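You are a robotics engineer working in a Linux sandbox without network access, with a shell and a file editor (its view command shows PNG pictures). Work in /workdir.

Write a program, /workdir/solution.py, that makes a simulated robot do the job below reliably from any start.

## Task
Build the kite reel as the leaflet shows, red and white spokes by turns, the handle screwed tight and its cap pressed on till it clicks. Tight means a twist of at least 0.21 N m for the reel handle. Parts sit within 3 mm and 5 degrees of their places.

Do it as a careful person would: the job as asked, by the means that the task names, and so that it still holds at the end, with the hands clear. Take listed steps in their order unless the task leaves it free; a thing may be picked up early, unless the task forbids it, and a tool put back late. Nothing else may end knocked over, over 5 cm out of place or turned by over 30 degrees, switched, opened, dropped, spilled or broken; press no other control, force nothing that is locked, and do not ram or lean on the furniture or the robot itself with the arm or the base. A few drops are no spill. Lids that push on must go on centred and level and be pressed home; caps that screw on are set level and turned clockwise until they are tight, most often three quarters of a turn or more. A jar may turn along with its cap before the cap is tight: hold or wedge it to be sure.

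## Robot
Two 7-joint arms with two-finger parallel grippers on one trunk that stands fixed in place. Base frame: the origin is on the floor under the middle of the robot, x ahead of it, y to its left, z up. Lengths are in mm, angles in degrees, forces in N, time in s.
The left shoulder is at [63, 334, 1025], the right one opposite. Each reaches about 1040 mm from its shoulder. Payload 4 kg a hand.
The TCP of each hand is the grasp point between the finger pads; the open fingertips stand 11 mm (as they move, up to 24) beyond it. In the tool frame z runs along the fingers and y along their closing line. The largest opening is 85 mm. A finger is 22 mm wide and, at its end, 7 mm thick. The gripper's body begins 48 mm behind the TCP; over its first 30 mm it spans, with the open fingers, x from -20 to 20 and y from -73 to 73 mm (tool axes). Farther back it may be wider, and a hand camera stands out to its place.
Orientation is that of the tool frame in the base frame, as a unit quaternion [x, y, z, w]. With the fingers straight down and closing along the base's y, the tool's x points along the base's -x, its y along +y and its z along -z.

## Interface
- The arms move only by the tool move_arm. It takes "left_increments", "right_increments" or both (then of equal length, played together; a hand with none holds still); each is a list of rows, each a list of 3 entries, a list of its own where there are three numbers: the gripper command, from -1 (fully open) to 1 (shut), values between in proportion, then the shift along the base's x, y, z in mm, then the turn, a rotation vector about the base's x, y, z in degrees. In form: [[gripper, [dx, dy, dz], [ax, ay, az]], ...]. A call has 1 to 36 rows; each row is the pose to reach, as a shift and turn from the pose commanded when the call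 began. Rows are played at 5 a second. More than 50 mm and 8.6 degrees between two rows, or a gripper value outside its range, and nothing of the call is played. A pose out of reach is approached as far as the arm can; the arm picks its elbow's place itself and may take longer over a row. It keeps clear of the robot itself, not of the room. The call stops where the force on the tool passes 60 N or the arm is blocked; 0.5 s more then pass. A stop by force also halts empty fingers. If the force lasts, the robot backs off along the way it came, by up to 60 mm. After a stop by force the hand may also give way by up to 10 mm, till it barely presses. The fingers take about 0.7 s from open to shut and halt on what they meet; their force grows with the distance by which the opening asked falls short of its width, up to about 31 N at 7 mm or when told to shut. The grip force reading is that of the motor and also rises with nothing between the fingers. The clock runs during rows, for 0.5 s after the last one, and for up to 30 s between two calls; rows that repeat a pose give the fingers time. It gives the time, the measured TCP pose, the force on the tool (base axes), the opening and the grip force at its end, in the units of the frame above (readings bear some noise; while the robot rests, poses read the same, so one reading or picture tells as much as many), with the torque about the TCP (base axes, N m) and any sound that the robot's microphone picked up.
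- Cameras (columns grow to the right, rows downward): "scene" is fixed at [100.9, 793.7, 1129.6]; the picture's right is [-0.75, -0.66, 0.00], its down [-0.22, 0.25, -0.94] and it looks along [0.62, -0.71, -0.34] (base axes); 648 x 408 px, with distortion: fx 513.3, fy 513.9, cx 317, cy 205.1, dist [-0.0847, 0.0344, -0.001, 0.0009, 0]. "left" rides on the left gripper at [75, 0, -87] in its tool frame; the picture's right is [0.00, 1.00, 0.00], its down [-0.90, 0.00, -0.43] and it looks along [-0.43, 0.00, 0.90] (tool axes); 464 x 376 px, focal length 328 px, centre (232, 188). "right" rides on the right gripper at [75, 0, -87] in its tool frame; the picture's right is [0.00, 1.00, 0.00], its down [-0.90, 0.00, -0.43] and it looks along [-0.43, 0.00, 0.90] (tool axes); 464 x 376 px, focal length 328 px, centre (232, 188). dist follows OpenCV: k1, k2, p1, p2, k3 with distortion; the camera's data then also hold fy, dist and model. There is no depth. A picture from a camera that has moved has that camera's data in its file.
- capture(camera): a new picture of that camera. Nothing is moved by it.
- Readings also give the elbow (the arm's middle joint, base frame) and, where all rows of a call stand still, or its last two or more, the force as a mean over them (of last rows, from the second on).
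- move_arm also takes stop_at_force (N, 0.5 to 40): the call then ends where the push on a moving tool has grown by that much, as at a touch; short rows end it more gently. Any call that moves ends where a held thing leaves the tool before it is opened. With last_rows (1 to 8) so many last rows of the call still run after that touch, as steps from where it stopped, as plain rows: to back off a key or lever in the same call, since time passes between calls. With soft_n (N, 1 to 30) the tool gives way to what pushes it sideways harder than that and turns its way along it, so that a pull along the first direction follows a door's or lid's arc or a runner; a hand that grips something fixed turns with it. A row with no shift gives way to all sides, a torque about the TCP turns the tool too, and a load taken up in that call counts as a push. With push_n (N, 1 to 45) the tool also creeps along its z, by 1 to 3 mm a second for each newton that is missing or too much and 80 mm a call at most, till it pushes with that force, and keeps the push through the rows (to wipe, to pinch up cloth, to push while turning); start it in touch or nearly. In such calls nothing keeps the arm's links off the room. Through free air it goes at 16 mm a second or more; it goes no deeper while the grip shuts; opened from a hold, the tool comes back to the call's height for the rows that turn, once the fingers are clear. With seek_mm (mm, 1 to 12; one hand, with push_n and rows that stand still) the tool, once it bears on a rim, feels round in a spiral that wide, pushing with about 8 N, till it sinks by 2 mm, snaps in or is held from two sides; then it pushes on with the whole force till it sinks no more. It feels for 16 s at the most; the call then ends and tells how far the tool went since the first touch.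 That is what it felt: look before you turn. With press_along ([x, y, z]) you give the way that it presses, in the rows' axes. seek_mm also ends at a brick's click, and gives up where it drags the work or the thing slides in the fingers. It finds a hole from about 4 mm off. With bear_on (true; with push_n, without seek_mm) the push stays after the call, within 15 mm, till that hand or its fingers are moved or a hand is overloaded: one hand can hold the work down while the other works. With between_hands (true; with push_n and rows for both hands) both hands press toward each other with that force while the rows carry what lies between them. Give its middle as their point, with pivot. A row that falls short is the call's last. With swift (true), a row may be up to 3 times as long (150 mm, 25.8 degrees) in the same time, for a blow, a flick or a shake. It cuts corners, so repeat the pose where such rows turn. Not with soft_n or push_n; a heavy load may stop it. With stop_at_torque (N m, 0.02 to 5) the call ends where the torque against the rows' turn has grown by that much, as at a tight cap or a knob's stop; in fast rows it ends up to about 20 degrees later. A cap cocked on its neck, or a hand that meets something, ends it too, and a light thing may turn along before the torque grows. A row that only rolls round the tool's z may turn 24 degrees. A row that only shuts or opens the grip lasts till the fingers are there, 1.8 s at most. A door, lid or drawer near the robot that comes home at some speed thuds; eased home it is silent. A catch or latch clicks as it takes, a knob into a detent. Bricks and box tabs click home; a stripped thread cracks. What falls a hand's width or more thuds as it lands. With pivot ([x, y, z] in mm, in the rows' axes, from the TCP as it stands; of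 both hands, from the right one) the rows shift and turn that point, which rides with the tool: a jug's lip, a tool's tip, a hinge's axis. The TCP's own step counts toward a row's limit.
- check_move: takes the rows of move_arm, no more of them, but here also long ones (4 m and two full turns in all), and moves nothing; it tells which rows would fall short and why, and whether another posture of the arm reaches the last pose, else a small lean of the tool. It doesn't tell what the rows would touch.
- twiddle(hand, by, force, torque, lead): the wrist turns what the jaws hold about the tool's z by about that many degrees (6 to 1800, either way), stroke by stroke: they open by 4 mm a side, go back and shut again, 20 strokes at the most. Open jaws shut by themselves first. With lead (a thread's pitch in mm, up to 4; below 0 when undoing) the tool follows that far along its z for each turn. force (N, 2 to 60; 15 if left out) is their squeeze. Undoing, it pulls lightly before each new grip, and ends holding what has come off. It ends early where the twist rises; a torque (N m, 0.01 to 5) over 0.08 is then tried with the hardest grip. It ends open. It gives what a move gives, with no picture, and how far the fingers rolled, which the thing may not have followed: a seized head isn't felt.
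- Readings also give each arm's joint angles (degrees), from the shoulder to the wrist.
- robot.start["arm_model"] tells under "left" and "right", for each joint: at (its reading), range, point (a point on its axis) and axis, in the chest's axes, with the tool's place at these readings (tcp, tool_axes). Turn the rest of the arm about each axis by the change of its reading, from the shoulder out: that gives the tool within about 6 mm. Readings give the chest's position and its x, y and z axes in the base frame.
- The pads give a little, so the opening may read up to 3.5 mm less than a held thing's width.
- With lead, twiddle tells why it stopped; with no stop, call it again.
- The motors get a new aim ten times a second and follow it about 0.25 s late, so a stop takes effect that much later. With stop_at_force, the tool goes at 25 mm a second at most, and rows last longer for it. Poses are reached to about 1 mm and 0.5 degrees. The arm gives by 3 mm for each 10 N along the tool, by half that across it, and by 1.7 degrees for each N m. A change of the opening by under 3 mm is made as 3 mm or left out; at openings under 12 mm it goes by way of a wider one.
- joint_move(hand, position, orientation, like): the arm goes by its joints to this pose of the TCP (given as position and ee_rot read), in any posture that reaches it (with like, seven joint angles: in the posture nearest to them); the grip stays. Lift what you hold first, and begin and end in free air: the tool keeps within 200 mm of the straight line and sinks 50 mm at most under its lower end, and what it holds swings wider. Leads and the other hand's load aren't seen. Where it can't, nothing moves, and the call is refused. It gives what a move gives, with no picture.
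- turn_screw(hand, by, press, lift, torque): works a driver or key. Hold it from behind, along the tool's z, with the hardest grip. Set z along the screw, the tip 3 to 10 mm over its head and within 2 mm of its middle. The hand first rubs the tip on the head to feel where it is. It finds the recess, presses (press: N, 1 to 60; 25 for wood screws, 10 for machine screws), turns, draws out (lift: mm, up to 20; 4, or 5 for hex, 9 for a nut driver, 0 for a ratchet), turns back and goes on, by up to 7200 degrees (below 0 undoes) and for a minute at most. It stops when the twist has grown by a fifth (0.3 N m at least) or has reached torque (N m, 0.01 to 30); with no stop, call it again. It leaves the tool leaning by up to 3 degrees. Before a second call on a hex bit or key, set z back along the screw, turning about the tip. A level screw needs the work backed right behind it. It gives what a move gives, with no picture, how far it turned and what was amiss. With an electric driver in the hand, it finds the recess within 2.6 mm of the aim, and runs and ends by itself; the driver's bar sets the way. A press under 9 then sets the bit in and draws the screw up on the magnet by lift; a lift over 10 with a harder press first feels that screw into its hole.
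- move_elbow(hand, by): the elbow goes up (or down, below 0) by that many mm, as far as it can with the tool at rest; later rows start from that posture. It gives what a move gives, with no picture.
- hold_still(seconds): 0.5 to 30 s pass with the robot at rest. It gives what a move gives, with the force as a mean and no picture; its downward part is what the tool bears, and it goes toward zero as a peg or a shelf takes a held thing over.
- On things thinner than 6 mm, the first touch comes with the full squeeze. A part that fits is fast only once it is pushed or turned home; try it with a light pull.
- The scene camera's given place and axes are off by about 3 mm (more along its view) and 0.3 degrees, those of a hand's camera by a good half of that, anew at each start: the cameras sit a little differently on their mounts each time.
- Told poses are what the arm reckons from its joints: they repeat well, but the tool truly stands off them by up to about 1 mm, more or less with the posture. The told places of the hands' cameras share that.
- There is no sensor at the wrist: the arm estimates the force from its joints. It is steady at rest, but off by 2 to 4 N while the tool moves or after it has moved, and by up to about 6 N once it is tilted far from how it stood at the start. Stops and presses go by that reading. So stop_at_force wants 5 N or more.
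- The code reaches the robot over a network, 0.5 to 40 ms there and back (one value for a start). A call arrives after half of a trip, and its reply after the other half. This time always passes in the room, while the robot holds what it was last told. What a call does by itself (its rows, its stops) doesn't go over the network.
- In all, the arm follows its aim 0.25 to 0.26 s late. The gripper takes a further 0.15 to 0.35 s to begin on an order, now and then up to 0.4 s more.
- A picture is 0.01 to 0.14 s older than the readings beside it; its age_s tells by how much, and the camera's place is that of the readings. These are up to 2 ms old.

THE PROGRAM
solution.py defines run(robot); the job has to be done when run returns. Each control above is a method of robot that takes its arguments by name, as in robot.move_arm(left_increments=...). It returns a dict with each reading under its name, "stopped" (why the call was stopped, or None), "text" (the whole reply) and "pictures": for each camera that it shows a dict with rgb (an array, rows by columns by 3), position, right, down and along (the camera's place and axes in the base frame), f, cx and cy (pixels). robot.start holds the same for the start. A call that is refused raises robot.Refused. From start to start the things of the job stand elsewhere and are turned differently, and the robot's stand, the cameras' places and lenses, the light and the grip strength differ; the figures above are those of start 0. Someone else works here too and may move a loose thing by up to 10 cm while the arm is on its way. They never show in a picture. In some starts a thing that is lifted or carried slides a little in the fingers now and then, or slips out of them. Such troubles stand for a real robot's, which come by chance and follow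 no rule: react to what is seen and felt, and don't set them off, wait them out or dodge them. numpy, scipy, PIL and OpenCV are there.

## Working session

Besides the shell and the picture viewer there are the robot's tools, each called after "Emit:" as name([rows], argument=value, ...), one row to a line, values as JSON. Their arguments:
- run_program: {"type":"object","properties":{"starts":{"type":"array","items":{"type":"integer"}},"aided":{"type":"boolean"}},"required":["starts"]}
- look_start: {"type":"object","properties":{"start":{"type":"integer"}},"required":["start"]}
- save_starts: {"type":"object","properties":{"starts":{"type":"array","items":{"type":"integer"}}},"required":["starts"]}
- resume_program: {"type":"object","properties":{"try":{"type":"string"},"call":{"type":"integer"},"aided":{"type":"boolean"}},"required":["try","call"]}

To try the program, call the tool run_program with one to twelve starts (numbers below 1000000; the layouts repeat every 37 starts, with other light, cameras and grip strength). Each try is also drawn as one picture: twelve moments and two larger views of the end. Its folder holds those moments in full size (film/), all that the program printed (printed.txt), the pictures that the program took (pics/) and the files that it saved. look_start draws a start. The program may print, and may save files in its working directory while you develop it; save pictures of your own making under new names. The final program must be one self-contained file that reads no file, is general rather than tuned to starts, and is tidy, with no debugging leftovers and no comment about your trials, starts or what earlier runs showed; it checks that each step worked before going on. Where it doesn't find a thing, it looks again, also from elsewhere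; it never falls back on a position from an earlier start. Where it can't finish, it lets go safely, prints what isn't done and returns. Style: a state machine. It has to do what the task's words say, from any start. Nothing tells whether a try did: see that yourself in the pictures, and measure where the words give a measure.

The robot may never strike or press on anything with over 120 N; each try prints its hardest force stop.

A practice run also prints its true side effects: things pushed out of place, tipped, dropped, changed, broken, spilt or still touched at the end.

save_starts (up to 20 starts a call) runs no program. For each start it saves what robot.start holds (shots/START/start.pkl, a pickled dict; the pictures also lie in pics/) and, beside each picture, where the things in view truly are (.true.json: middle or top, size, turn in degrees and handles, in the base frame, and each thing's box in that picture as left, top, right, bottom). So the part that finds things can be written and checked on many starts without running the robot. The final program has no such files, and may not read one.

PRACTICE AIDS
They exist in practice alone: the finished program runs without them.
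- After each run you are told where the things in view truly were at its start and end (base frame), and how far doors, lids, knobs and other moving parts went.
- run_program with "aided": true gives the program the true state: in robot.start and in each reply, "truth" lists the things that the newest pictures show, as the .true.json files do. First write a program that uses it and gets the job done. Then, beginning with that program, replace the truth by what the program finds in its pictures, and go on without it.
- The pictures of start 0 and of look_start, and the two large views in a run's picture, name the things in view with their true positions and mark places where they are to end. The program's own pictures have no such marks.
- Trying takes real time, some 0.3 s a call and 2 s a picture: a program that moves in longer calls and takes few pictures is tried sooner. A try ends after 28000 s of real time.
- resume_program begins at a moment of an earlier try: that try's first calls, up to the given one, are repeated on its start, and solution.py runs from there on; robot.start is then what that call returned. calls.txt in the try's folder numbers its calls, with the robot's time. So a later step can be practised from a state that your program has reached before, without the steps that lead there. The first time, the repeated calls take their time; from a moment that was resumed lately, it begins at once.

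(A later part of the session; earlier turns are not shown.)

View /workdir/v/a.png

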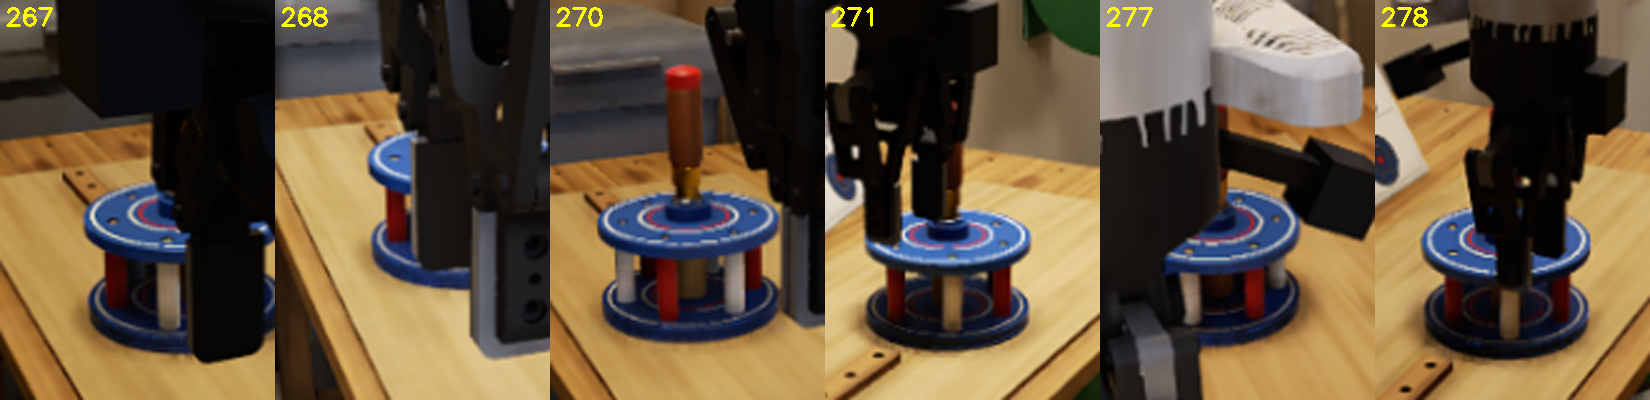

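```bash
cd /workdir; wc -l src/*.py; cat build.sh; cat src/p5.py
```

```text
   324 src/p1.py
   316 src/p2.py
   320 src/p3.py
   430 src/p4.py
   843 src/p5.py
  2233 total
cd /workdir; if [ "$1" = final ]; then cat src/p[0-9].py > solution.py; else (cat src/p[0-9].py; sed "s/@INJ@/$1/" devhook.py) > solution.py; fi; python3 -c "exec(open('solution.py').read())"


# ---------------------------------------------------------------- the job

AXLE_TIP = 137.0
SEATS = {HUB: 15.0, DISC: 80.0, BEARING: 103.0, COLLAR: 112.0, HANDLE: 124.0, CAP: 214.0}
SPOKE_ENTRY, THREAD_LENGTH, CAP_BEAD = 10.0, 6.0, 1.5
TIGHT, FIRM = 0.21, 0.48
SLIDING = (HUB, BEARING, COLLAR)
ANY_SPIN = np.arange(0, 360, 15)
HOLE_SPINS = np.arange(0, 360, 60)
UPRIGHT_TILTS = (0, 12, -12, 25, -25)
RAISING_TILTS = (-62, -50, -40, 50, 62)
SIDE_TILTS = (90, -90, 110, -110, 70, -70)


def spoke_seat(hole):
    return Pose(SPOKE_CIRCLE * heading(60 * hole) + UP * (BASE.holes[1] - SPOKE_ENTRY))


class Job:
    """The state machine. A state does its step, checks it and names the next state."""

    TRIES = 12

    def __init__(self, robot):
        self.robot = robot
        self.bench = Bench()
        self.planner = Planner(self.bench)
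        self.left, self.right = Arm(robot, 'left'), Arm(robot, 'right')
        self.reel_lost = False
        self.state, self.tries = 'survey', collections.Counter()
        self.steps = {
            'survey': self.survey,
            'disc with axle': self.bring_base,
            'hub': self.fit_hub,
            **{f'red spoke {n + 1}': functools.partial(self.fit_spoke, RED_SPOKE, 2 * n)
               for n in range(3)},
            **{f'white spoke {n + 1}': functools.partial(self.fit_spoke, WHITE_SPOKE, 2 * n + 1)
               for n in range(3)},
            'all spokes checked': self.check_spokes,
            'drilled disc': self.fit_disc,
            'ball bearing': lambda: self.fit_on_axle(BEARING, drop=2.0),
            'brass collar': lambda: self.fit_on_axle(COLLAR),
            'handle set on': self.set_handle_on,
            'handle run down': self.run_handle_down,
            'handle tight': self.tighten_handle,
            'cap set on': self.set_cap_on,
            'cap pressed home': self.press_cap}

    def run(self):
        states, faulted = list(self.steps), False
        while self.state != 'done' and self.tries[self.state] < self.TRIES:
            self.tries[self.state] += 1
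            try:
                if faulted:
                    self.recover()
                following = self.steps[self.state]()
                self.state = following or (states + ['done'])[states.index(self.state) + 1]
                faulted = False
            except Exception as fault:
                print(f'{self.state}: {fault}')
                self.tries[self.state] += getattr(fault, 'gravity', 1) - 1
                faulted = True
        if self.state == 'done':
            print('the kite reel is built')
        else:
            print('not done:', ', '.join(states[states.index(self.state):]))
        self.finish()

    def recover(self):
        """After a fault: an empty hand opens and rises clear of whatever is near it. A load
        that has slid far down may have pushed the reel."""
        for arm in (self.right, self.left):
            height = arm.pose.p[2] - self.bench.board_top
            if arm.load is None and height < 270:
                if arm.command > 0 and arm.gap > 3:
                    arm.open_to(arm.gap + 14)
                rise = max(135 - height, 20)
                arm.rise(rise if arm.strain(arm.pose.moved(UP * rise)) < np.inf else 20)
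        if self.left.load is not None and self.left.by_the_end:
            self.left.rise(20)
            self.review()
        if self.reel_lost:
            self.find_reel()

    def finish(self):
        """Puts down whatever is still held and takes the hands clear."""
        for arm in (self.left, self.right):
            for step in (self.set_aside, self.set_down_here, self.park):
                try:
                    step(arm)
                except Exception as fault:
                    print(f'clearing the {arm.side} hand: {fault}')

    # ---- moving about

    def other(self, arm):
        return self.right if arm is self.left else self.left

    def parking(self, arm):
        return Pose(arm.shoulder + [380, np.sign(arm.shoulder[1]) * 170, 10], tool_axes(0))

    def park(self, arm):
        if self.bench.board is not None and flat_distance(arm.pose.p, self.parking(arm).p) > 20:
            self.travel(arm, self.parking(arm), alone=False)

    def travel(self, arm, goal, alone=True):
        """Takes the hand over everything to the goal, or as low above it as is clear."""
        if alone and abs(goal.p[1] - self.other(arm).pose.p[1]) < 400:
            self.park(self.other(arm))
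        poses = self.planner.way(arm, goal)
        doubtful = np.linalg.norm(turn_of(goal.R @ arm.pose.R.T)) > 60 or abs(arm.joints[4]) > 80
        flipped = arm.joints[5] < 0 and flat_distance(goal.p, arm.pose.p) > 30
        if not flipped and (not doubtful or arm.reaches(poses)):
            arm.play(poses)
            return
        arm.go(self.airy(arm, arm.pose, arm.pose.R), 20.0)
        above = self.airy(arm, goal, goal.R)
        try:
            arm.swing_to(above)
        except self.robot.Refused:
            stages = arm.route(above, 25.0)
            for stage in stages[::-5][::-1]:
                arm.swing_to(stage)
        arm.play(self.planner.way(arm, goal))

    def airy(self, arm, pose, R):
        """A pose in reach, high above the parts, over or short of the given one."""
        high = Pose([*pose.p[:2], self.bench.board_top + 290], R)
        inward = -heading(arm.azimuth(pose.p))
        options = [high.moved(inward * back) for back in (0, 40, 80, 120)]
        return next((option for option in options if arm.strain(option) < np.inf), options[-1])

    def view_of(self, arm, point, yaw, tilt, distance):
        """The hand's pose from which its camera has the point a little above the middle."""
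        axes = tool_axes(yaw, tilt)
        return Pose(point - axes @ (CAMERA + [-0.33 * distance, 0, distance]), axes)

    def look_from_two_sides(self, point, arm=None):
        arms = [arm] if arm else sorted((self.left, self.right),
                                        key=lambda arm: flat_distance(arm.shoulder, point))
        for arm in arms:
            facing = arm.azimuth(point)
            for tilt in (20, 35):
                poses = [self.view_of(arm, point, facing, tilt, 250).turned(
                    turn(heading(facing) * swing), point) for swing in (-22, 22)]
                if arm.strain(*poses) < np.inf and arm.load is None:
                    self.travel(arm, poses[0])
                    arm.open_to(arm.OPEN)
                    views = [arm.look()]
                    self.travel(arm, poses[1])
                    return views + [arm.look()]
        return []

    def look_over_table(self, dx=0, dy=0, tilt=25):
        views = []
        for arm, ys in ((self.right, (-420, -230, -40)), (self.left, (160, 360, 560))):
            poses = [Pose([565 + dx, y + dy, self.bench.board_top + 276], tool_axes(0, tilt))
                     for y in ys]
            poses = [pose for pose in poses if arm.strain(pose) < np.inf]
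            if arm.load is not None or not poses:
                continue
            if self.bench.board is None:
                arm.swing_to(poses[0])
            else:
                self.park(self.other(arm))
                self.travel(arm, poses[0])
            arm.open_to(arm.OPEN)
            for pose in poses:
                arm.go(pose)
                views.append(arm.look())
            arm.go(self.parking(arm))
        return views

    # ---- finding things

    def survey(self):
        bench, views = self.bench, []
        bench.board = None
        for arm in (self.left, self.right):
            arm.swing_to(self.parking(arm))
        for shift in ((0, 0), (90, 95)):
            views += self.look_over_table(*shift)
            bench.find_discs(views)
            for shape in SPOKES:
                bench.find([thing for thing in bench.things if thing.shape is shape], views)
            if len(bench.known()) >= 8:
                break
        bench.place_board()
        for thing in bench.known():
            bench.settle(thing, within=13.0)
        for arm in (self.left, self.right):
            own = [view for view in views if view.side == arm.side]
            gains = bench.colour_gains(own)
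            arm.gains = arm.gains * gains
            for view in own:
                view.balance(gains)
        for shape in (BEARING, CAP, HANDLE, HUB, COLLAR):
            things = [bench.one(shape)]
            bench.find(things, views) or bench.find(things, views, 'fallen')
        for disc in (bench.base, bench.disc):
            if disc.pose is None:
                self.locate(disc)
        for arm in (self.right, self.left):
            self.calibrate(arm, min(bench.base, bench.disc,
                                    key=lambda disc: flat_distance(disc.middle, arm.shoulder)))
        for view in views:
            view.camera = view.told * getattr(self, view.side).mount_error
        for thing in bench.known(bench.base, bench.disc):
            thing.pose = fit_pose(thing.views, thing, bench.known(thing), [4, 4, 1, 0.3, 0.3, 1], 5)
        bench.place_board()
        for thing in bench.known():
            bench.settle(thing)

    def calibrate(self, arm, disc):
        """Finds how the camera sits on the hand, from views of a disc with the wrist rolled."""
        facing = arm.azimuth(disc.middle)
        options = [tool_axes(facing, tilt) for tilt in (0, 10, 20, 30)]
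        options = [Pose(disc.pose.p - 225 * axes[:, 2], axes) for axes in options]
        above = min(options, key=lambda pose: arm.strain(pose) + 0.1 * angle_between(pose.axis, -UP))
        self.travel(arm, above * Pose([0, 0, 0], turn([0, 0, -100])))
        views = [arm.look()]
        for _ in range(2):
            arm.roll(100)
            arm.stay()
            views.append(arm.look())
        others = self.bench.known(disc)

        def place(x, view):
            return nudge(x[6:], disc.pose.p), view.told * Pose(x[:3], turn(x[3:6]))

        spread = [3, 3, 5, 0.3, 0.3, 0.2, 5, 5, 0.1, 0.1, 0.1, 2]
        x = fit_edges(views, [disc], others, place, spread, 9.0)
        mount_error = Pose(x[:3], turn(x[3:6]))
        model = Thing(disc.shape, nudge(x[6:], disc.pose.p) * disc.pose)
        for view in views:
            view.camera = view.told * mount_error
        if min(judge([view], model, others) for view in views) < self.bench.SURE:
            disc.lose()
            raise Fault(f'the {disc.shape.name} was not where it had been seen')
        arm.mount_error, disc.pose = mount_error, model.pose

    def spot(self, thing, views):
        """Looks for a lost thing in the views; tells whether it was found."""
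        for kind in ('usual', 'fallen', 'leaning'):
            if thing.shape.holes:
                self.bench.find_discs(views, kind)
            else:
                self.bench.find([thing], views, kind)
            if thing.pose is not None:
                return True
        return False

    def study(self, thing):
        """Measures height and slope of a thing that does not simply stand on the board. Tells
        whether it is there."""
        bench = self.bench
        inside = bench.beyond_board(thing.middle) < -min(thing.shape.size + 5, 40)
        if inside and thing.lean < 5 and abs(thing.pose.p[2] - bench.board_top) < 3:
            return True
        views = self.look_from_two_sides(thing.middle)
        if not views:
            return True
        score, pose = bench.refine(thing, thing.pose, views, views[0])
        if score < bench.SURE:
            thing.refute()
            return self.spot(thing, views)
        thing.pose, thing.views = pose, views
        bench.settle(thing)
        return True

    def locate(self, thing):
        """Makes sure where a loose thing is: looks where it was last seen, then all over the table."""
        if thing.pose is not None and self.study(thing):
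            return
        looks = [functools.partial(self.look_over_table, *where)
                 for where in ((0, 0, 25), (90, 95, 25), (110, -60, 45))]
        if thing.last_seen is not None:
            near = np.array([*thing.last_seen[:2], self.bench.board_top + 20])
            near[2] = max([near[2]] + [part.middle[2] for part in self.bench.fitted()
                                       if flat_distance(part.middle, near) < DISC.radius])
            looks.insert(0, functools.partial(self.look_from_two_sides, near))
        if not any(self.spot(thing, look()) and self.study(thing) for look in looks):
            thing.false_finds.clear()
            raise NotFound(f'the {thing.shape.name} was not found', gravity=5)

    def watch_reel(self, view):
        """Updates the reel's place from the view; it is a fault if that has changed much."""
        if not self.bench.follow_reel(view):
            self.reel_lost = not self.bench.search_reel(view, 130)
            raise Fault('the reel is not to be seen' if self.reel_lost else 'the reel has been moved')

    def find_reel(self):
        """Looks for the reel from both sides of where it was, then all over the table."""
        near = self.bench.base.middle
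        for look in (lambda: self.look_from_two_sides(near), self.look_over_table):
            if any(self.bench.search_reel(view, 250) for view in look()):
                self.reel_lost = False
                return
        raise Fault('the reel was not found')

    def look_at_reel(self, arm, above=0.0):
        """Looks at the reel from over its top, or as near to that as the arm reaches."""
        bench = self.bench
        top = max(thing.skin[:, 2].max() for thing in [bench.base, *bench.fitted()])
        over = np.array([*bench.base.pose.p[:2], max(top, bench.board_top + above) + 50])
        facing = arm.azimuth(over)
        poses = [Pose(over - back * heading(facing), tool_axes(facing, tilt))
                 for back, tilt in ((25, 8), (40, 16), (70, 28), (120, 45), (170, 58))]
        self.travel(arm, next((pose for pose in poses if arm.strain(pose) < 5), poses[-1]))
        return arm.look()

    # ---- taking and putting

    def pick(self, arm, thing, grasp):
        """Takes the thing, which is looked at again from near by and between the fingers."""
        bench, shape, grip, away = self.bench, thing.shape, grasp.grip, grasp.away
        thing.pose, tool = grasp.pose, grasp.pose * grip
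        if arm.gap < grasp.gap - 2 or arm.gap > grasp.gap + 3:
            arm.open_to(grasp.gap)
        starts = [tool.moved(away * distance) for distance in range(30, 130, 10)]
        obstacles = bench.obstacles()
        self.travel(arm, next((start for start in starts if arm.strain(start) < np.inf
                               and self.planner.is_clear(arm, start, obstacles)), starts[0]))
< truncated lines 334-538 >
...l.moved(UP * (height + 4))):
                raise Fault(f'the {arm.load.shape.name} met something above its place')
            self.review()
            tool = self.seated_hand(seat)
        if arm.pose.p[2] > tool.p[2] + height + 3:
            arm.go(tool.moved(UP * (height + 1)), 5.0)
        arm.aim(tool.moved(UP * height))
        return tool

    def seated_hand(self, seat):
        """The hand's pose that seats its load, with no more spin than that takes."""
        arm, goal = self.left, self.bench.base.pose * seat
        return goal * Pose([0, 0, 0], turn([0, 0, arm.spin_at(goal)])) * arm.hold.inverse()

    def insert(self, seat, entry, spins, drop=0.0, slack=2.0):
        """Lowers the load, which enters at this height above its seat, until it is home, or is
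        to drop the rest of the way. A load that stays up is lined up anew, then felt in; at
        the last try it is enough that it has entered."""
        arm = self.left
        for attempt in range(3):
            tool = self.line_up(seat, entry + 4, spins, drop)
            stages = [(max(entry - 5, drop), 1.5), (drop + 3, 5.0), (drop - 2.0 * (drop < 5), 1.5)]
            for height, step in stages:
                goal = tool.moved(UP * height)
                if arm.pose.p[2] > goal.p[2] + 1 and arm.feel_to(goal, force=9.0, step=step):
                    break
            if attempt > 0 and arm.pose.p[2] - tool.p[2] > entry - 3:
                arm.stay(3, push_n=12.0, seek_mm=4.0, press_along=[0, 0, -1])
                if drop + slack < arm.pose.p[2] - tool.p[2] < entry - 3:
                    arm.feel_to(Pose([*arm.pose.p[:2], tool.p[2] + drop - 1], arm.pose.R), 12.0)
            left_over = arm.pose.p[2] - tool.p[2]
            if left_over < drop + slack or arm.heard_click or attempt == 2 and left_over < entry - 4:
                return
            print(f'the {arm.load.shape.name} stays {left_over:.1f} mm too high')
            arm.go(Pose([*arm.pose.p[:2], tool.p[2] + entry + 14], arm.pose.R), 8.0)
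            self.review()
            if arm.load.shape is DISC:
                self.watch_reel(self.look_at_reel(self.right))
        thing = arm.load
        self.set_aside(arm)
        thing.lose()
        raise Fault(f'the {thing.shape.name} does not go home', gravity=2)

    def seat_miss(self, thing, seat, view, heights=(0.0,), sure=Bench.LIKELY):
        """How far above its seat the view shows the thing; infinite if it is not there."""
        others, seated = self.bench.known(thing), self.bench.base.pose * seat
        models = [Thing(thing.shape, seated.moved(UP * height)) for height in heights]
        model = max(models, key=lambda model: judge([view], model, others))
        model.pose = fit_pose([view], model, others, [0.4, 0.4, 3, 0.3, 0.3, 1], 6.0)
        return model.pose.p[2] - seated.p[2] if judge([view], model, others) > sure else np.inf

    def sits(self, thing, seat, entry):
        """Whether the thing, which no hand holds, is in its place. One that hangs above its
        place is noted there, to be taken again. Parts that slide down the axle by their own
        weight get a wide margin, as their height shows poorly from above."""
        bench, lowest = self.bench, -THREAD_LENGTH * (thing.shape is HANDLE)
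        margin = 11.0 if thing.shape in SLIDING else 3.5
        for above, heights in ((0, [0.0]), (230, np.arange(lowest, entry + 3, 3.0))):
            thing.seat = seat
            bench.set_reel(bench.base.pose)
            view = self.look_at_reel(self.left, above)
            if not bench.follow_reel(view):
                thing.lose()
                self.watch_reel(view)
            miss = self.seat_miss(thing, seat, view, heights)
            if lowest - margin < miss < margin:
                thing.seat = seat
                bench.set_reel(bench.base.pose)
                return True
        thing.pose, thing.seat = (bench.base.pose * seat).moved(UP * min(miss, entry)), None
        if miss == np.inf:
            thing.lose()
        return False

    def fell_home(self, thing, seat, entry):
        """Whether a lost thing has fallen into its place."""
        if thing.pose is not None or thing.last_seen is None:
            return False
        return (flat_distance(thing.last_seen, (self.bench.base.pose * seat).p) < 12
                and self.sits(thing, seat, entry))

    def fit(self, thing, seat, entry, tilts, spins, drop=0.0, slack=2.0):
        """Takes the thing to its seat on the reel, and makes sure that it sits there."""
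        if self.fell_home(thing, seat, entry):
            return
        goal = (self.bench.base.pose * seat).moved(UP * drop)
        try:
            self.fetch(thing, goal, tilts, spins, entry + 15 - drop)
        except NotFound:
            if self.sits(thing, seat, entry):
                return
            raise
        self.insert(seat, entry, spins, drop, slack)
        self.let_go(self.left)
        if not self.sits(thing, seat, entry):
            raise Fault(f'the {thing.shape.name} does not sit in its place')

    # ---- the steps

    def base_too_far(self):
        return flat_distance(self.bench.base.pose.p, self.left.shoulder) > 648

    def bring_base(self):
        """Brings the disc with the axle well into the left hand's reach, if it is not there."""
        base, arm = self.bench.base, self.left
        if base.pose is None:
            self.set_aside(arm)
            self.locate(base)
        goals = self.free_goals(base, level_attitude(base.pose.R))
        if not goals and (arm.load is base or self.base_too_far()):
            raise Fault('there is no room in reach for the disc with the axle', gravity=4)
        if arm.load is not base:
            if not self.base_too_far():
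                return None
            self.set_aside(arm, keep_free=[Thing(BASE, goals[0][1])])
            plan = self.planner.plan(arm, base, UPRIGHT_TILTS, goals[:1], ANY_SPIN, 20)
            if plan is None:
                raise Fault('no way to bring the disc with the axle into reach')
            self.pick(arm, base, plan[0])
        self.put_down(arm, resting_pose(BASE, level_attitude(base.pose.R), goals[0][1].p), [0])
        self.watch_reel(self.look_at_reel(arm))
        return 'disc with axle'

    def fit_hub(self):
        return 'disc with axle' if self.base_too_far() else self.fit_on_axle(HUB, 9.0, 8.0)

    def fit_on_axle(self, shape, drop=0.0, slack=2.0):
        height, tilts = SEATS[shape], UPRIGHT_TILTS + RAISING_TILTS * (shape in (BEARING, COLLAR))
        self.fit(self.bench.one(shape), Pose(UP * height), AXLE_TIP - height, tilts,
                 HOLE_SPINS if shape.holes else ANY_SPIN, drop, slack)

    def spoke_in(self, hole):
        return next((thing for thing in self.bench.fitted()
                     if flat_distance(thing.seat.p, spoke_seat(hole).p) < 1), None)

    def fit_spoke(self, shape, hole):
        if self.spoke_in(hole) is None:
            loose = [thing for thing in self.bench.things
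                     if thing.shape is shape and thing.seat is None]
            thing = min(loose, key=lambda thing: -1 if thing is self.left.load or thing.pose is None
                        else flat_distance(thing.middle, self.bench.base.middle))
            self.fit(thing, spoke_seat(hole), SPOKE_ENTRY, UPRIGHT_TILTS, ANY_SPIN, slack=5.0)

    def check_spokes(self):
        """Makes sure that no spoke has been knocked out, before the drilled disc covers them."""
        view = self.look_at_reel(self.left)
        self.watch_reel(view)
        for hole in range(6):
            thing, seat = self.spoke_in(hole), spoke_seat(hole)
            if thing is None or (self.seat_miss(thing, seat, view) > 3
                                 and not self.sits(thing, seat, SPOKE_ENTRY)):
                return 'red spoke 1'
        return None

    def fit_disc(self):
        """A disc that has fallen or has not gone home may have knocked spokes out. It is put
        aside, and they are checked again."""
        disc = self.bench.disc
        if disc.last_seen is None:
            return self.fit_on_axle(DISC)
        self.set_aside(self.left)
        self.set_aside(self.right)
        self.fell_home(disc, Pose(UP * SEATS[DISC]), AXLE_TIP - SEATS[DISC])
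        disc.seat = None
        self.locate(disc)
        if flat_distance(disc.middle, self.bench.base.middle) < 160 and not self.relay(disc):
            disc.lose()
            raise Fault('no way to take the drilled disc off the reel', gravity=2)
        disc.last_seen = None
        return 'all spokes checked'

    def set_handle_on(self):
        height = SEATS[HANDLE] + THREAD_LENGTH
        self.fit(self.bench.one(HANDLE), Pose(UP * height), AXLE_TIP - height, (0, 12), ANY_SPIN)

    def take_handle(self, roll):
        """Puts the open left hand round the handle, its wrist rolled to this angle."""
        arm, handle = self.left, self.bench.one(HANDLE)

        def around():
            held_at = handle.pose.out(UP * (HANDLE.grip_height + HANDLE.grip_depth))
            return Pose(held_at, turn_onto(arm.pose.axis, -UP) @ arm.pose.R)

        if np.linalg.norm(arm.pose.p - around().p) > 8:
            arm.open_to(HANDLE.width + 24)
            self.travel(arm, Pose(around().p, tool_axes(arm.azimuth(handle.middle))))
            self.watch_reel(arm.look())
            arm.go(Pose([*around().p[:2], arm.pose.p[2]], around().R))
            if arm.feel_to(around()):
                raise Fault('the fingers met the handle')
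        arm.roll(roll - arm.joints[6])
        arm.aim(around(), 0.7)

    def grip_handle(self):
        self.left.shut()
        if abs(self.left.gap - HANDLE.width) > 3:
            self.bench.one(HANDLE).lose()
            raise Fault('the fingers did not close on the handle')

    def handle_height(self):
        """Opens the left hand and looks at the reel and the handle. Gives how far the handle
        has still to go down, and how far the reel has turned."""
        bench, handle = self.bench, self.bench.one(HANDLE)
        self.left.open_to(HANDLE.width + 12)
        view, before = self.left.look(), bench.base.pose
        self.watch_reel(view)
        heights = np.arange(THREAD_LENGTH + 1)
        miss = self.seat_miss(handle, Pose(UP * SEATS[HANDLE]), view, heights, 0.15)
        if miss == np.inf:
            raise Fault('the handle is not to be seen on the axle')
        handle.seat = Pose(UP * (SEATS[HANDLE] + np.clip(miss, 0, THREAD_LENGTH)))
        bench.set_reel(bench.base.pose)
        return miss, turn_of(bench.base.pose.R @ before.R.T)[2]

    def run_handle_down(self):
        """Turns the handle clockwise, stroke by stroke, until it is down or the reel turns along."""
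        if self.bench.one(HANDLE).seat is None:
            return 'handle set on'
        for _ in range(9):
            self.take_handle(-135)
            self.grip_handle()
            self.left.roll(270, sink=1.2)
            to_go, turned = self.handle_height()
            if to_go < (2.0 if abs(turned) > 12 else 0.3):
                return None
        raise Fault('the handle does not go down')

    def holding_pose(self):
        """Where the shut right hand, coming from the side, has a fingertip on the upper disc."""
        arm, disc = self.right, self.bench.disc
        top = disc.pose.out(UP * DISC.holes[1])
        poses = []
        for yaw in arm.azimuth(top) + np.arange(20, 91, 10):
            axes = tool_axes(yaw + 180, -50)
            poses.append(Pose(top - 70 * heading(yaw) - axes @ [11, 0, finger_length(0)], axes))
        return min(poses, key=lambda pose: arm.strain(pose, pose.moved(UP * 30 - 90 * pose.axis)))

    def hold_reel(self, touch):
        """Presses on the upper disc, so that the reel cannot turn."""
        arm = self.right
        arm.shut()
        self.travel(arm, touch.moved(UP * 15 - 90 * touch.axis), alone=False)
        arm.go(touch.moved(UP * 15), 15.0)
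        if not arm.feel_to(touch.moved(UP * -8), force=7.0, step=2.0):
            raise Fault('the right hand found nothing to hold down')
        arm.stay(6, push_n=28.0, bear_on=True, press_along=[0, 0, -1])

    def release_reel(self):
        arm = self.right
        if flat_distance(arm.pose.p, self.bench.base.pose.p) < 130:
            arm.rise(30)
            arm.go(arm.pose.moved(-90 * arm.pose.axis), 20.0)
        self.park(arm)

    def tighten_handle(self):
        """With the reel held down, twists the handle slowly to feel that it is tight, then
        on until it is firm or the pads slip on it."""
        arm = self.left
        self.release_reel()
        if self.bench.one(HANDLE).seat is None:
            return 'handle set on'
        facing_away = Pose(arm.pose.p, tool_axes(bearing_of(self.holding_pose().axis)))
        first_roll = np.clip(arm.posture(facing_away)[0][6] - 50, -135, 0)
        self.take_handle(first_roll)
        self.hold_reel(self.holding_pose())
        tight_strokes = 0
        for _ in range(10):
            self.grip_handle()
            tight = arm.twist(41, 6.0, TIGHT + 0.08)
            if not (tight and arm.twist(35, 6.0, FIRM)):
                arm.twist(65, 22.0, FIRM)
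            to_go, turned = self.handle_height()
            tight_strokes += tight and to_go < 2 and abs(turned) < 4
            if tight_strokes == 2:
                self.release_reel()
                return None
            self.take_handle(first_roll)
        raise Fault('the handle does not get tight')

    def set_cap_on(self):
        """Lets the cap down onto the bead of the handle's peg."""
        height = SEATS[CAP] + CAP_BEAD
        self.fit(self.bench.one(CAP), Pose(UP * height), SEATS[HANDLE] + HANDLE.height - height,
                 UPRIGHT_TILTS + RAISING_TILTS, ANY_SPIN, drop=3.0)

    def press_cap(self):
        """Presses on the cap with the shut fingers. It has to be heard to click and seen to be
        down; after three presses one of the two will do."""
        arm, cap = self.left, self.bench.one(CAP)
        if cap.seat is None:
            return 'cap set on'
        top = cap.pose.out(UP * CAP.height)
        touch = Pose(top + UP * finger_length(0), tool_axes(arm.azimuth(top)))
        arm.shut()
        self.travel(arm, touch)
        arm.aim(touch.moved(UP * 10))
        arm.feel_to(touch.moved(UP * 3), force=7.0, step=2.0)
        for force in (22.0, 32.0):
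            arm.stay(12, push_n=force)
        arm.rise(45)
        arm.open_to(CAP.width + 14)
        view = self.look_at_reel(arm)
        self.watch_reel(view)
        miss = self.seat_miss(cap, Pose(UP * SEATS[CAP]), view)
        if miss > 4:
            cap.lose()
        enough = all if self.tries[self.state] < 3 else any
        if miss > 2.5 or not enough([arm.heard_click, miss < 0.9]):
            raise Fault('the cap has not clicked home')
        return None


def run(robot):
    Job(robot).run()
```

```bash
cd /workdir; sed -n 325,545p src/p5.py
```

```text
                               and self.planner.is_clear(arm, start, obstacles)), starts[0]))
        view = arm.look()
        thing.bad_grips.append(tool.R)
        if not bench.follow(thing, view):
            thing.refute()
            self.spot(thing, [view])
            raise Fault(f'the {shape.name} was not where it had been seen')
        if flat_distance(thing.pose.p, grasp.pose.p) > 9:
            raise Fault(f'the {shape.name} has moved')
        tool = thing.pose * grip
        way_in = away * (arm.pose.p[2] - tool.p[2]) / away[2]
        arm.go(tool.moved(way_in))
        if arm.feel_to(tool, force=9.0):
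            if arm.pose.p[2] > tool.p[2] + 2.5:
                arm.go(tool.moved(way_in), 15.0)
                raise Fault(f'the fingers met something above the {shape.name}')
            arm.rise(1.5)
        found = bench.follow(thing, arm.look(), reach=6.0)
        miss = arm.pose.into((thing.pose * grip).p)
        if not found or abs(miss[0]) > 3.5 or abs(miss[1]) > 5:
            thing.lose()
            arm.go(tool.moved(way_in), 15.0)
            raise Fault(f'the {shape.name} is not between the fingers')
        if np.abs(miss[:2]).max() > 1.2:
            arm.go(Pose([*(thing.pose * grip).p[:2], arm.pose.p[2]], arm.pose.R))
        arm.shut()
        if abs(arm.gap - shape.width) > 3:
            thing.lose()
            arm.open_to(grasp.gap)
            arm.go(tool.moved(way_in), 15.0)
            raise Fault(f'the fingers did not close on the {shape.name}')
        hold = arm.pose.inverse() * thing.pose
        held_at = hold.out(UP * shape.grip_height)
        hold = hold.turned(turn_onto(hold.axis, hold.axis * [1, 0, 1]), held_at)
        thing.pose = arm.pose * hold.moved(held_at * [0, -1, 0])
        arm.take(thing)
        arm.heard_click = arm.by_the_end = False
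        if away[:2].any():
            arm.go(arm.pose.moved(0.7 * way_in), 12.0)
        thing.bad_grips.clear()
        thing.false_finds.clear()

    def let_go(self, arm):
        arm.open_to(arm.load.shape.width + 14)

    def hand_pose(self, arm, goal, spins, lift):
        """The hand's pose that has its load at the goal. Once over that, the load keeps its spin."""
        load = arm.load.pose
        over = flat_distance(load.p, goal.p) < 20 and angle_between(load.axis, goal.axis) < 20
        for choice in ([arm.spin_at(goal)], spins) if over else (spins,):
            tool = self.planner.placing(arm, arm.load, arm.hold, goal, choice, lift)[1]
            if tool is not None:
                return tool
        raise Fault(f'no way to bring the {arm.load.shape.name} to its place')

    def put_down(self, arm, goal, spins=ANY_SPIN):
        thing = arm.load
        self.travel(arm, self.hand_pose(arm, goal, spins, 30))
        arm.measure_hold(arm.look())
        tool = self.hand_pose(arm, goal, spins, 30)
        self.travel(arm, tool)
        if not arm.feel_to(tool.moved(UP * 4)):
            arm.feel_to(tool.moved(UP * -9), force=7.0, step=1.5)
        miss = arm.pose.p[2] - tool.p[2]
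        if miss > 10:
            raise Fault(f'the {thing.shape.name} met something on its way down')
        self.let_go(arm)
        spot = np.array([*thing.middle[:2], self.bench.board_top])
        thing.pose, thing.views = resting_pose(thing.shape, thing.pose.R, spot), []
        self.bench.settle(thing)

    def set_aside(self, arm, keep_free=()):
        """Puts the load down on a free place: upright if that can be done, and if need be with
        the fingertips touching down first."""
        thing = arm.load
        if thing is None:
            return
        attitudes = [np.eye(3), *map(lying_attitude, range(0, 360, 60)), thing.pose.R]
        for attitude, above in itertools.product(attitudes, (0, 9)):
            for _, goal in self.free_goals(thing, attitude, keep_free):
                goal = goal.moved(UP * above)
                if self.planner.placing(arm, thing, arm.hold, goal, ANY_SPIN, 30)[1] is not None:
                    self.put_down(arm, goal)
                    return
        raise Fault(f'no place to put the {thing.shape.name} down')

    def set_down_here(self, arm):
        """Lowers the load straight down until it touches, and lets go of it."""
        if arm.load is not None:
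            arm.feel_to(arm.pose.moved(UP * (self.bench.board_top - 15 - arm.load.skin[:, 2].min())))
            self.let_go(arm)

    def free_goals(self, thing, attitude, keep_free=()):
        """A few (cost, pose) of free places for the thing, well in reach of the left hand."""
        shape = thing.shape
        lying = abs(attitude[2, 2]) < 0.5
        spots, room = self.bench.free_spots(thing, shape.size if lying else shape.radius, keep_free)
        wanted = 15 if shape.holes else 55
        far = np.linalg.norm(spots[:, :2] - self.left.shoulder[:2], axis=1) - 610
        costs = (0.6 * np.maximum(wanted - room, 0) + 0.25 * np.maximum(far, 0)
                 + 0.03 * np.linalg.norm(spots[:, :2] - thing.middle[:2], axis=1)
                 + (0.4 if shape in SPOKES else 0.1) * self.bench.exposure(spots))
        costs[(room < 6) | (far > (30 if shape is BASE else 75))] = np.inf
        goals = []
        while len(goals) < 4 and costs.min() < np.inf:
            best = spots[costs.argmin()]
            goals.append((costs.min(), resting_pose(shape, attitude, best)))
            costs[np.linalg.norm(spots - best, axis=1) < 45] = np.inf
        return goals

    def relay_choices(self, thing):
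        """(tilts, goals, spins, awkward) for moving the thing, the best first. The goals stand
        it up, or lay it down on the way to that, but never as it has lain before."""
        def new_goals(*attitudes):
            goals = [goal for attitude in attitudes for goal in self.free_goals(thing, attitude)]
            return [(cost, goal) for cost, goal in goals if not any(
                Thing(thing.shape, goal).lies_like(pose, 30) for pose in thing.dead_ends)]

        def can_be_raised(pose):
            present, thing.pose = thing.pose, pose
            can = any(self.planner.plan(arm, thing, RAISING_TILTS, upright, ANY_SPIN, 40)
                      for arm in (self.left, self.right))
            thing.pose = present
            return can

        upright = new_goals(np.eye(3))
        if thing.lean < 45 or thing.lean > 135 and thing.shape.two_way:
            yield UPRIGHT_TILTS, upright, ANY_SPIN, False
            yield UPRIGHT_TILTS + (38, -38, 50, -50), upright, ANY_SPIN, True
            return
        if thing.lean < 135:
            yield RAISING_TILTS, upright, ANY_SPIN, False
        on_side = [(cost + 60 * (not can_be_raised(goal)), goal)
                   for cost, goal in new_goals(*map(lying_attitude, (120, 240, 180, 90, 270)))]
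        tilts = SIDE_TILTS if thing.lean < 135 else (135, -135)
        yield tilts, on_side, (0, 180), False
        yield tilts + (130, -130, 50, -50) * (tilts is SIDE_TILTS), on_side, (0, 180), True

    def relay(self, thing):
        """Moves the thing toward where and how the left hand can take it. Tells whether there
        was a way."""
        thing.dead_ends.append(thing.pose)
        arms = sorted((self.left, self.right),
                      key=lambda arm: flat_distance(arm.shoulder, thing.middle))
        for tilts, goals, spins, awkward in self.relay_choices(thing):
            for arm in arms:
                plan = self.planner.plan(arm, thing, tilts, goals, spins, 40, awkward)
                if plan is not None:
                    self.pick(arm, thing, plan[0])
                    self.put_down(arm, plan[1], spins)
                    return True
        return False

    def make_room(self, thing):
        """Moves a small loose part away from beside the thing. Tells whether there was one."""
        gaps = {other: other.distances(thing.skin).min() for other in self.bench.known(thing)
                if other.seat is None and not other.shape.holes}
        return any(self.relay(other) for other in sorted(gaps, key=gaps.get) if gaps[other] < 45)

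    def fetch(self, thing, goal, tilts, spins, lift):
        """Gets the thing into the left hand, held so that it can be brought to the goal."""
        arm = self.left
        self.set_aside(self.right)
        if (arm.load is thing and not arm.by_the_end
                and angle_between(arm.hold.axis, -UP) < np.abs(tilts).max() + 15
                and self.planner.placing(arm, thing, arm.hold, goal, spins, lift)[1] is not None):
            return
        self.set_aside(arm)
        for _ in range(6):
            self.locate(thing)
            plan = self.planner.plan(arm, thing, tilts, [(0.0, goal)], spins, lift)
            if plan is not None:
                thing.dead_ends.clear()
                self.pick(arm, thing, plan[0])
                return
            if not self.relay(thing) and not self.make_room(thing):
                thing.lose()
                raise Fault(f'no way to take the {thing.shape.name}', gravity=2)
        raise Fault(f'the {thing.shape.name} could not be brought into reach')

    # ---- fitting parts

    def review(self):
        """Looks again how the load sits in the left hand and where the reel stands."""
        view = self.left.look()
        self.left.measure_hold(view)
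        if self.bench.shows_reel(view):
            self.watch_reel(view)

    def line_up(self, seat, height, spins, drop=0.0):
        """Brings the load over its seat, by this height, and lines it up by pictures. Gives
        the pose of the hand with which it would be seated."""
        arm = self.left
        for _ in range(3):
            goal = (self.bench.base.pose * seat).moved(UP * drop)
            tool = self.hand_pose(arm, goal, spins, height - drop)
            self.travel(arm, tool.moved(UP * (height - drop)))
            self.review()
            tool = self.seated_hand(seat)
            if flat_distance(tool.p, arm.pose.p) < 8:
                break
        else:
            raise Fault(f'the {arm.load.shape.name} could not be lined up')
        if arm.pose.p[2] > tool.p[2] + height + 25:
            arm.go(Pose([*tool.p[:2], arm.pose.p[2]], tool.R))
            if arm.feel_to(tool.moved(UP * (height + 4))):
                raise Fault(f'the {arm.load.shape.name} met something above its place')
            self.review()
            tool = self.seated_hand(seat)
        if arm.pose.p[2] > tool.p[2] + height + 3:
            arm.go(tool.moved(UP * (height + 1)), 5.0)
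        arm.aim(tool.moved(UP * height))
        return tool

    def seated_hand(self, seat):
        """The hand's pose that seats its load, with no more spin than that takes."""
        arm, goal = self.left, self.bench.base.pose * seat
        return goal * Pose([0, 0, 0], turn([0, 0, arm.spin_at(goal)])) * arm.hold.inverse()

    def insert(self, seat, entry, spins, drop=0.0, slack=2.0):
        """Lowers the load, which enters at this height above its seat, until it is home, or is
```

```bash
cd /workdir; ls runs | grep 047; for s in 270 272 275 277; do echo == $s; cat runs/047_start$s/printed.txt; done
```

```text
047_start267
047_start268
047_start269
047_start270
047_start271
047_start272
047_start273
047_start274
047_start275
047_start276
047_start277
047_start278
== 270
drilled disc was not where it had been seen; ball bearing slipped out of left hand; brass collar slipped out of left hand; brass collar stays 4.0 mm too high; brass collar stays 4.2 mm too high; reel has been moved; kite reel is built; end #561 t=1000 real=2384
== 272
handle is not to be seen on axle x3; kite reel is built; end #550 t=925 real=2482
== 275
red spoke slipped out of left hand x2; red spoke has slid to fingertips; red spoke was not where it had been seen x3; kite reel is built; end #640 t=1058 real=2422
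== 277
red spoke does not sit in its place; cap slipped out of left hand; kite reel is built; end #502 t=846 real=2113
```

```bash
cd /workdir; cat devhook.py | head -80; grep -n -i -A40 "handle run down" runs/047_start272/log.txt | head -120
```

```text
# ======== development logging (not part of the final program)
import pickle as _pk, time as _tm, traceback as _tb
np.set_printoptions(precision=1,suppress=True,linewidth=220)
_print=print; _LOG=[]; _OUT=[]
def print(*a):
    t=' '.join(map(str,a))
    if not _LOG: _LOG.append(open('log.txt','w'))
    _LOG[0].write(t+'\n'); _LOG[0].flush()
    if t.startswith('   INJ'): _OUT.append('INJ '+t.split(' of ')[1].split(' at ')[0])
    elif not t.startswith((' ','==')): _OUT.append(t.split(': ')[-1].replace('the ','')[:46])
_SH={'reel disc with axle':BASE,'reel hub':HUB,'drilled reel disc':DISC,'ball bearing':BEARING,'brass collar':COLLAR,'red spoke':RED_SPOKE,'white spoke':WHITE_SPOKE,'reel handle':HANDLE,'handle cap':CAP}
_S=dict(truth=[],calls=0,clock=0,views=[],job=None)
class _R:
    def __init__(s,r): s.r=r; s.start=r.start; s.Refused=r.Refused
    def __getattr__(s,n):
        f=getattr(s.r,n)
        def g(**k):
            _S['calls']+=1
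            r=_inject(f,k) if n=='move_arm' and _S.get('drop') else f(**k)
            if r.get('truth'): _S['truth']=r['truth']
            _S['clock']=r.get('clock',_S['clock'])
            t=_S['text']=r['text']
            if 'heard' in t: print('      #%d'%_S['calls'],[l for l in t.split('\n') if 'heard' in l])
            if r.get('stopped') and 'as much as was asked' not in r['stopped'] and 'amount asked' not in r['stopped']: print('      #%d'%_S['calls'],r['stopped'][:150])
            if n=='check_move' and 'short' in t: print('      #%d'%_S['calls'],t[:200])
            if n=='joint_move' and _S['calls']>14: print('      #%d joint_move'%_S['calls'])
            return r
        return g
_INJ=dict(@INJ@)
def _inject(f,k):
    arm,share=_S.pop('drop'); key=arm.side+'_increments'; rows=k[key]; i=min(1+int(share*min(len(rows),15)),len(rows)-1)
    o=1-2*min(arm.gap+12,85)/85.3
    rows=[[1.0 if n<i else o,*r[1:]] for n,r in enumerate((rows+rows[-1:]*3)[:min(i+4,36)])]
    f(**{key:rows}); r=f(**{key:[[1.0,[0,0,0],[0,0,0]]]*2}); _S['calls']+=1
    print('   INJECTED drop of',arm.load.shape.name,'at',r[arm.side+'_position'],'row',i)
    r['stopped']='the held thing left the tool'
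    return r
_PL=Arm.play
def _pl(s,poses):
    if s.load is not None and len(poses)>4 and s.load.shape is not BASE:
        rng=_S.setdefault('rng',np.random.default_rng(int(abs(s.pose.p.sum())*1000)))
        name=s.load.shape.name.split()[-1]; cnt=_S.setdefault('cnt',{})
        if cnt.get(name,0)<_INJ.get(name,(0,0))[1] and rng.random()<_INJ[name][0] and flat_distance(poses[-1].p,s.pose.p)>25:
            cnt[name]=cnt.get(name,0)+1; _S['drop']=(s,rng.random()*0.75)
    _PL(s,poses)
Arm.play=_pl
_PK=Job.pick
def _pk2(s,arm,t,g):
    _PK(s,arm,t,g)
    if t.shape in SPOKES and t.lean<5 and 'tenon' in _INJ:
        rng=_S.setdefault('rng',np.random.default_rng(int(abs(arm.pose.p.sum())*1000))); cnt=_S.setdefault('cnt',{})
        if cnt.get('tenon',0)<_INJ['tenon'][1] and rng.random()<_INJ['tenon'][0]:
            cnt['tenon']=cnt.get('tenon',0)+1; h=arm.hold
            arm.open_to(30); arm.rise(23+3*rng.random()); arm.shut(); arm.load,arm.hold=t,h
            print('   INJECTED grip of tenon at',arm.gap)
Job.pick=_pk2
def _err(t):
    L=[x for x in _S['truth'] if _SH.get(x['name']) is t.shape]
    if t.pose is None: return 'lost'
    if not L: return t.middle
    x=min(L,key=lambda x:np.linalg.norm(np.array(x['centre'])-t.middle))
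    return 'err%s lean %.1f/%s'%(t.middle-x['centre'],t.lean,x['tilt'])+(' spin %.1f'%wrap(bearing_of(t.pose.R[:,0])-x['yaw'],60) if t.shape.holes else '')
def _wrap(cls,name,after=None,before=None):
    f=getattr(cls,name)
    def g(s,*a,**k):
        if before: print('   #%d'%_S['calls'],name,before(s,*a,**k))
        r=f(s,*a,**k)
        if after:
            m=after(s,r,*a,**k)
            if m is not None: print('   #%d'%_S['calls'],name,m)
        return r
    setattr(cls,name,g)
def _look(s,v):
    j=_S['job']
    _S['views'].append(dict(n=_S['calls'],side=s.side,tool=(s.pose.p,s.pose.R),gap=s.gap,gains=s.gains,mount=(s.mount_error.p,s.mount_error.R),truth=_S['truth'],load=s.load and j.bench.things.index(s.load),
        things=[None if t.pose is None else (t.pose.p,t.pose.R) for t in j.bench.things],seats=[t.seat is not None for t in j.bench.things],board=j.bench.board and (j.bench.board.p,j.bench.board.R)))
_wrap(Arm,'look',_look)
_wrap(Job,'calibrate',lambda s,r,arm,d:'%s %s %s %s'%(arm.side,arm.mount_error.p,np.round(turn_of(arm.mount_error.R),2).tolist(),_err(d)))
107:== handle run down #328 t=535 real=1155
108-   #331 follow_reel True 0.91 [636.5 112.8 744.4] -30.1 [636.5 112.8 812.9]
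109-   #338 follow_reel True 0.89 [637.6 112.6 744.3] -30.3 [637.6 112.6 812.8]
110-   #338 seat_miss handle 0.51 4.2
111-   #338 handle_height 4.2 -0.3 free 0.13 []
112-   #343 follow_reel True 0.89 [639.5 114.  743.2] -31.7 [639.5 114.  811.7]
113-   #343 seat_miss handle 0.45 3.9
114-   #343 handle_height 3.9 -1.4 free -0.01 []
115-   #349 follow_reel True 0.90 [641.3 114.8 744.1] -33.5 [641.3 114.8 812.6]
116-   #349 seat_miss handle 0.40 2.0
117-   #349 handle_height 2.0 -1.8 free 0.04 []
118-   #355 follow_reel True 0.90 [643.9 116.  743.3] -36.7 [643.9 116.  811.8]
119-   #355 seat_miss handle 0.46 1.6
120-   #355 handle_height 1.6 -3.2 free 0.05 []
121-   #361 follow_reel True 0.91 [645.3 119.3 744. ] -39.6 [645.3 119.3 812.5]
122-   #361 seat_miss handle 0.44 -0.3
123-   #361 handle_height -0.3 -2.9 free 0.09 []
124-== handle tight #361 t=605 real=1397
125-   #370 stay {'push_n': 28.0, 'bear_on': True, 'press_along': [0, 0, -1]} [657.3  39.3 859.8] F [-6.1 -6.2 26.7]
126-   #370 hold_reel [657.3  39.3 859.8] F [-6.1 -6.2 26.7]
127-   #371 grip_handle J7 -88 grip 44.2
128-   #372 twist (41, 6.0, 0.29) False J7 -50 T 0.02
129-   #373 twist (65, 22.0, 0.48) False J7 -4 T 0.19
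130-   #375 follow_reel True 0.81 [646.6 120.4 744.1] -38.8 [646.6 120.4 812.6]
131-   #375 seat_miss handle 0.34 -0.1
132-   #375 handle_height -0.1 0.9 free 0.03 []
133-   #378 grip_handle J7 -116 grip 44.2
134-   #379 twist (41, 6.0, 0.29) True J7 -82 T -0.22
135-   #380 twist (35, 6.0, 0.48) True J7 -69 T -0.42
136-   #382 follow_reel True 0.88 [647.9 121.8 744.1] -39.5 [647.9 121.8 812.6]
137-   #382 seat_miss handle 0.27 -0.3
138-   #382 handle_height -0.3 -0.7 free 0.03 []
139-   #385 grip_handle J7 -129 grip 43.7
140-   #386 twist (41, 6.0, 0.29) True J7 -125 T -0.32
141-   #387 twist (35, 6.0, 0.48) True J7 -123 T -0.21
142-   #389 follow_reel True 0.85 [647.7 122.5 743.5] -39.4 [647.7 122.5 812. ]
143-   #389 seat_miss handle 0.15 inf
144-handle tight: the handle is not to be seen on the axle
145-== handle tight #391 t=655 real=1748
146-   #401 follow_reel True 0.90 [647.9 121.8 743.9] -39.5 [647.9 121.8 812.4]
147-   #411 stay {'push_n': 28.0, 'bear_on': True, 'press_along': [0, 0, -1]} [659.9  40.8 859.6] F [ -7.9 -11.3  27.5]
```

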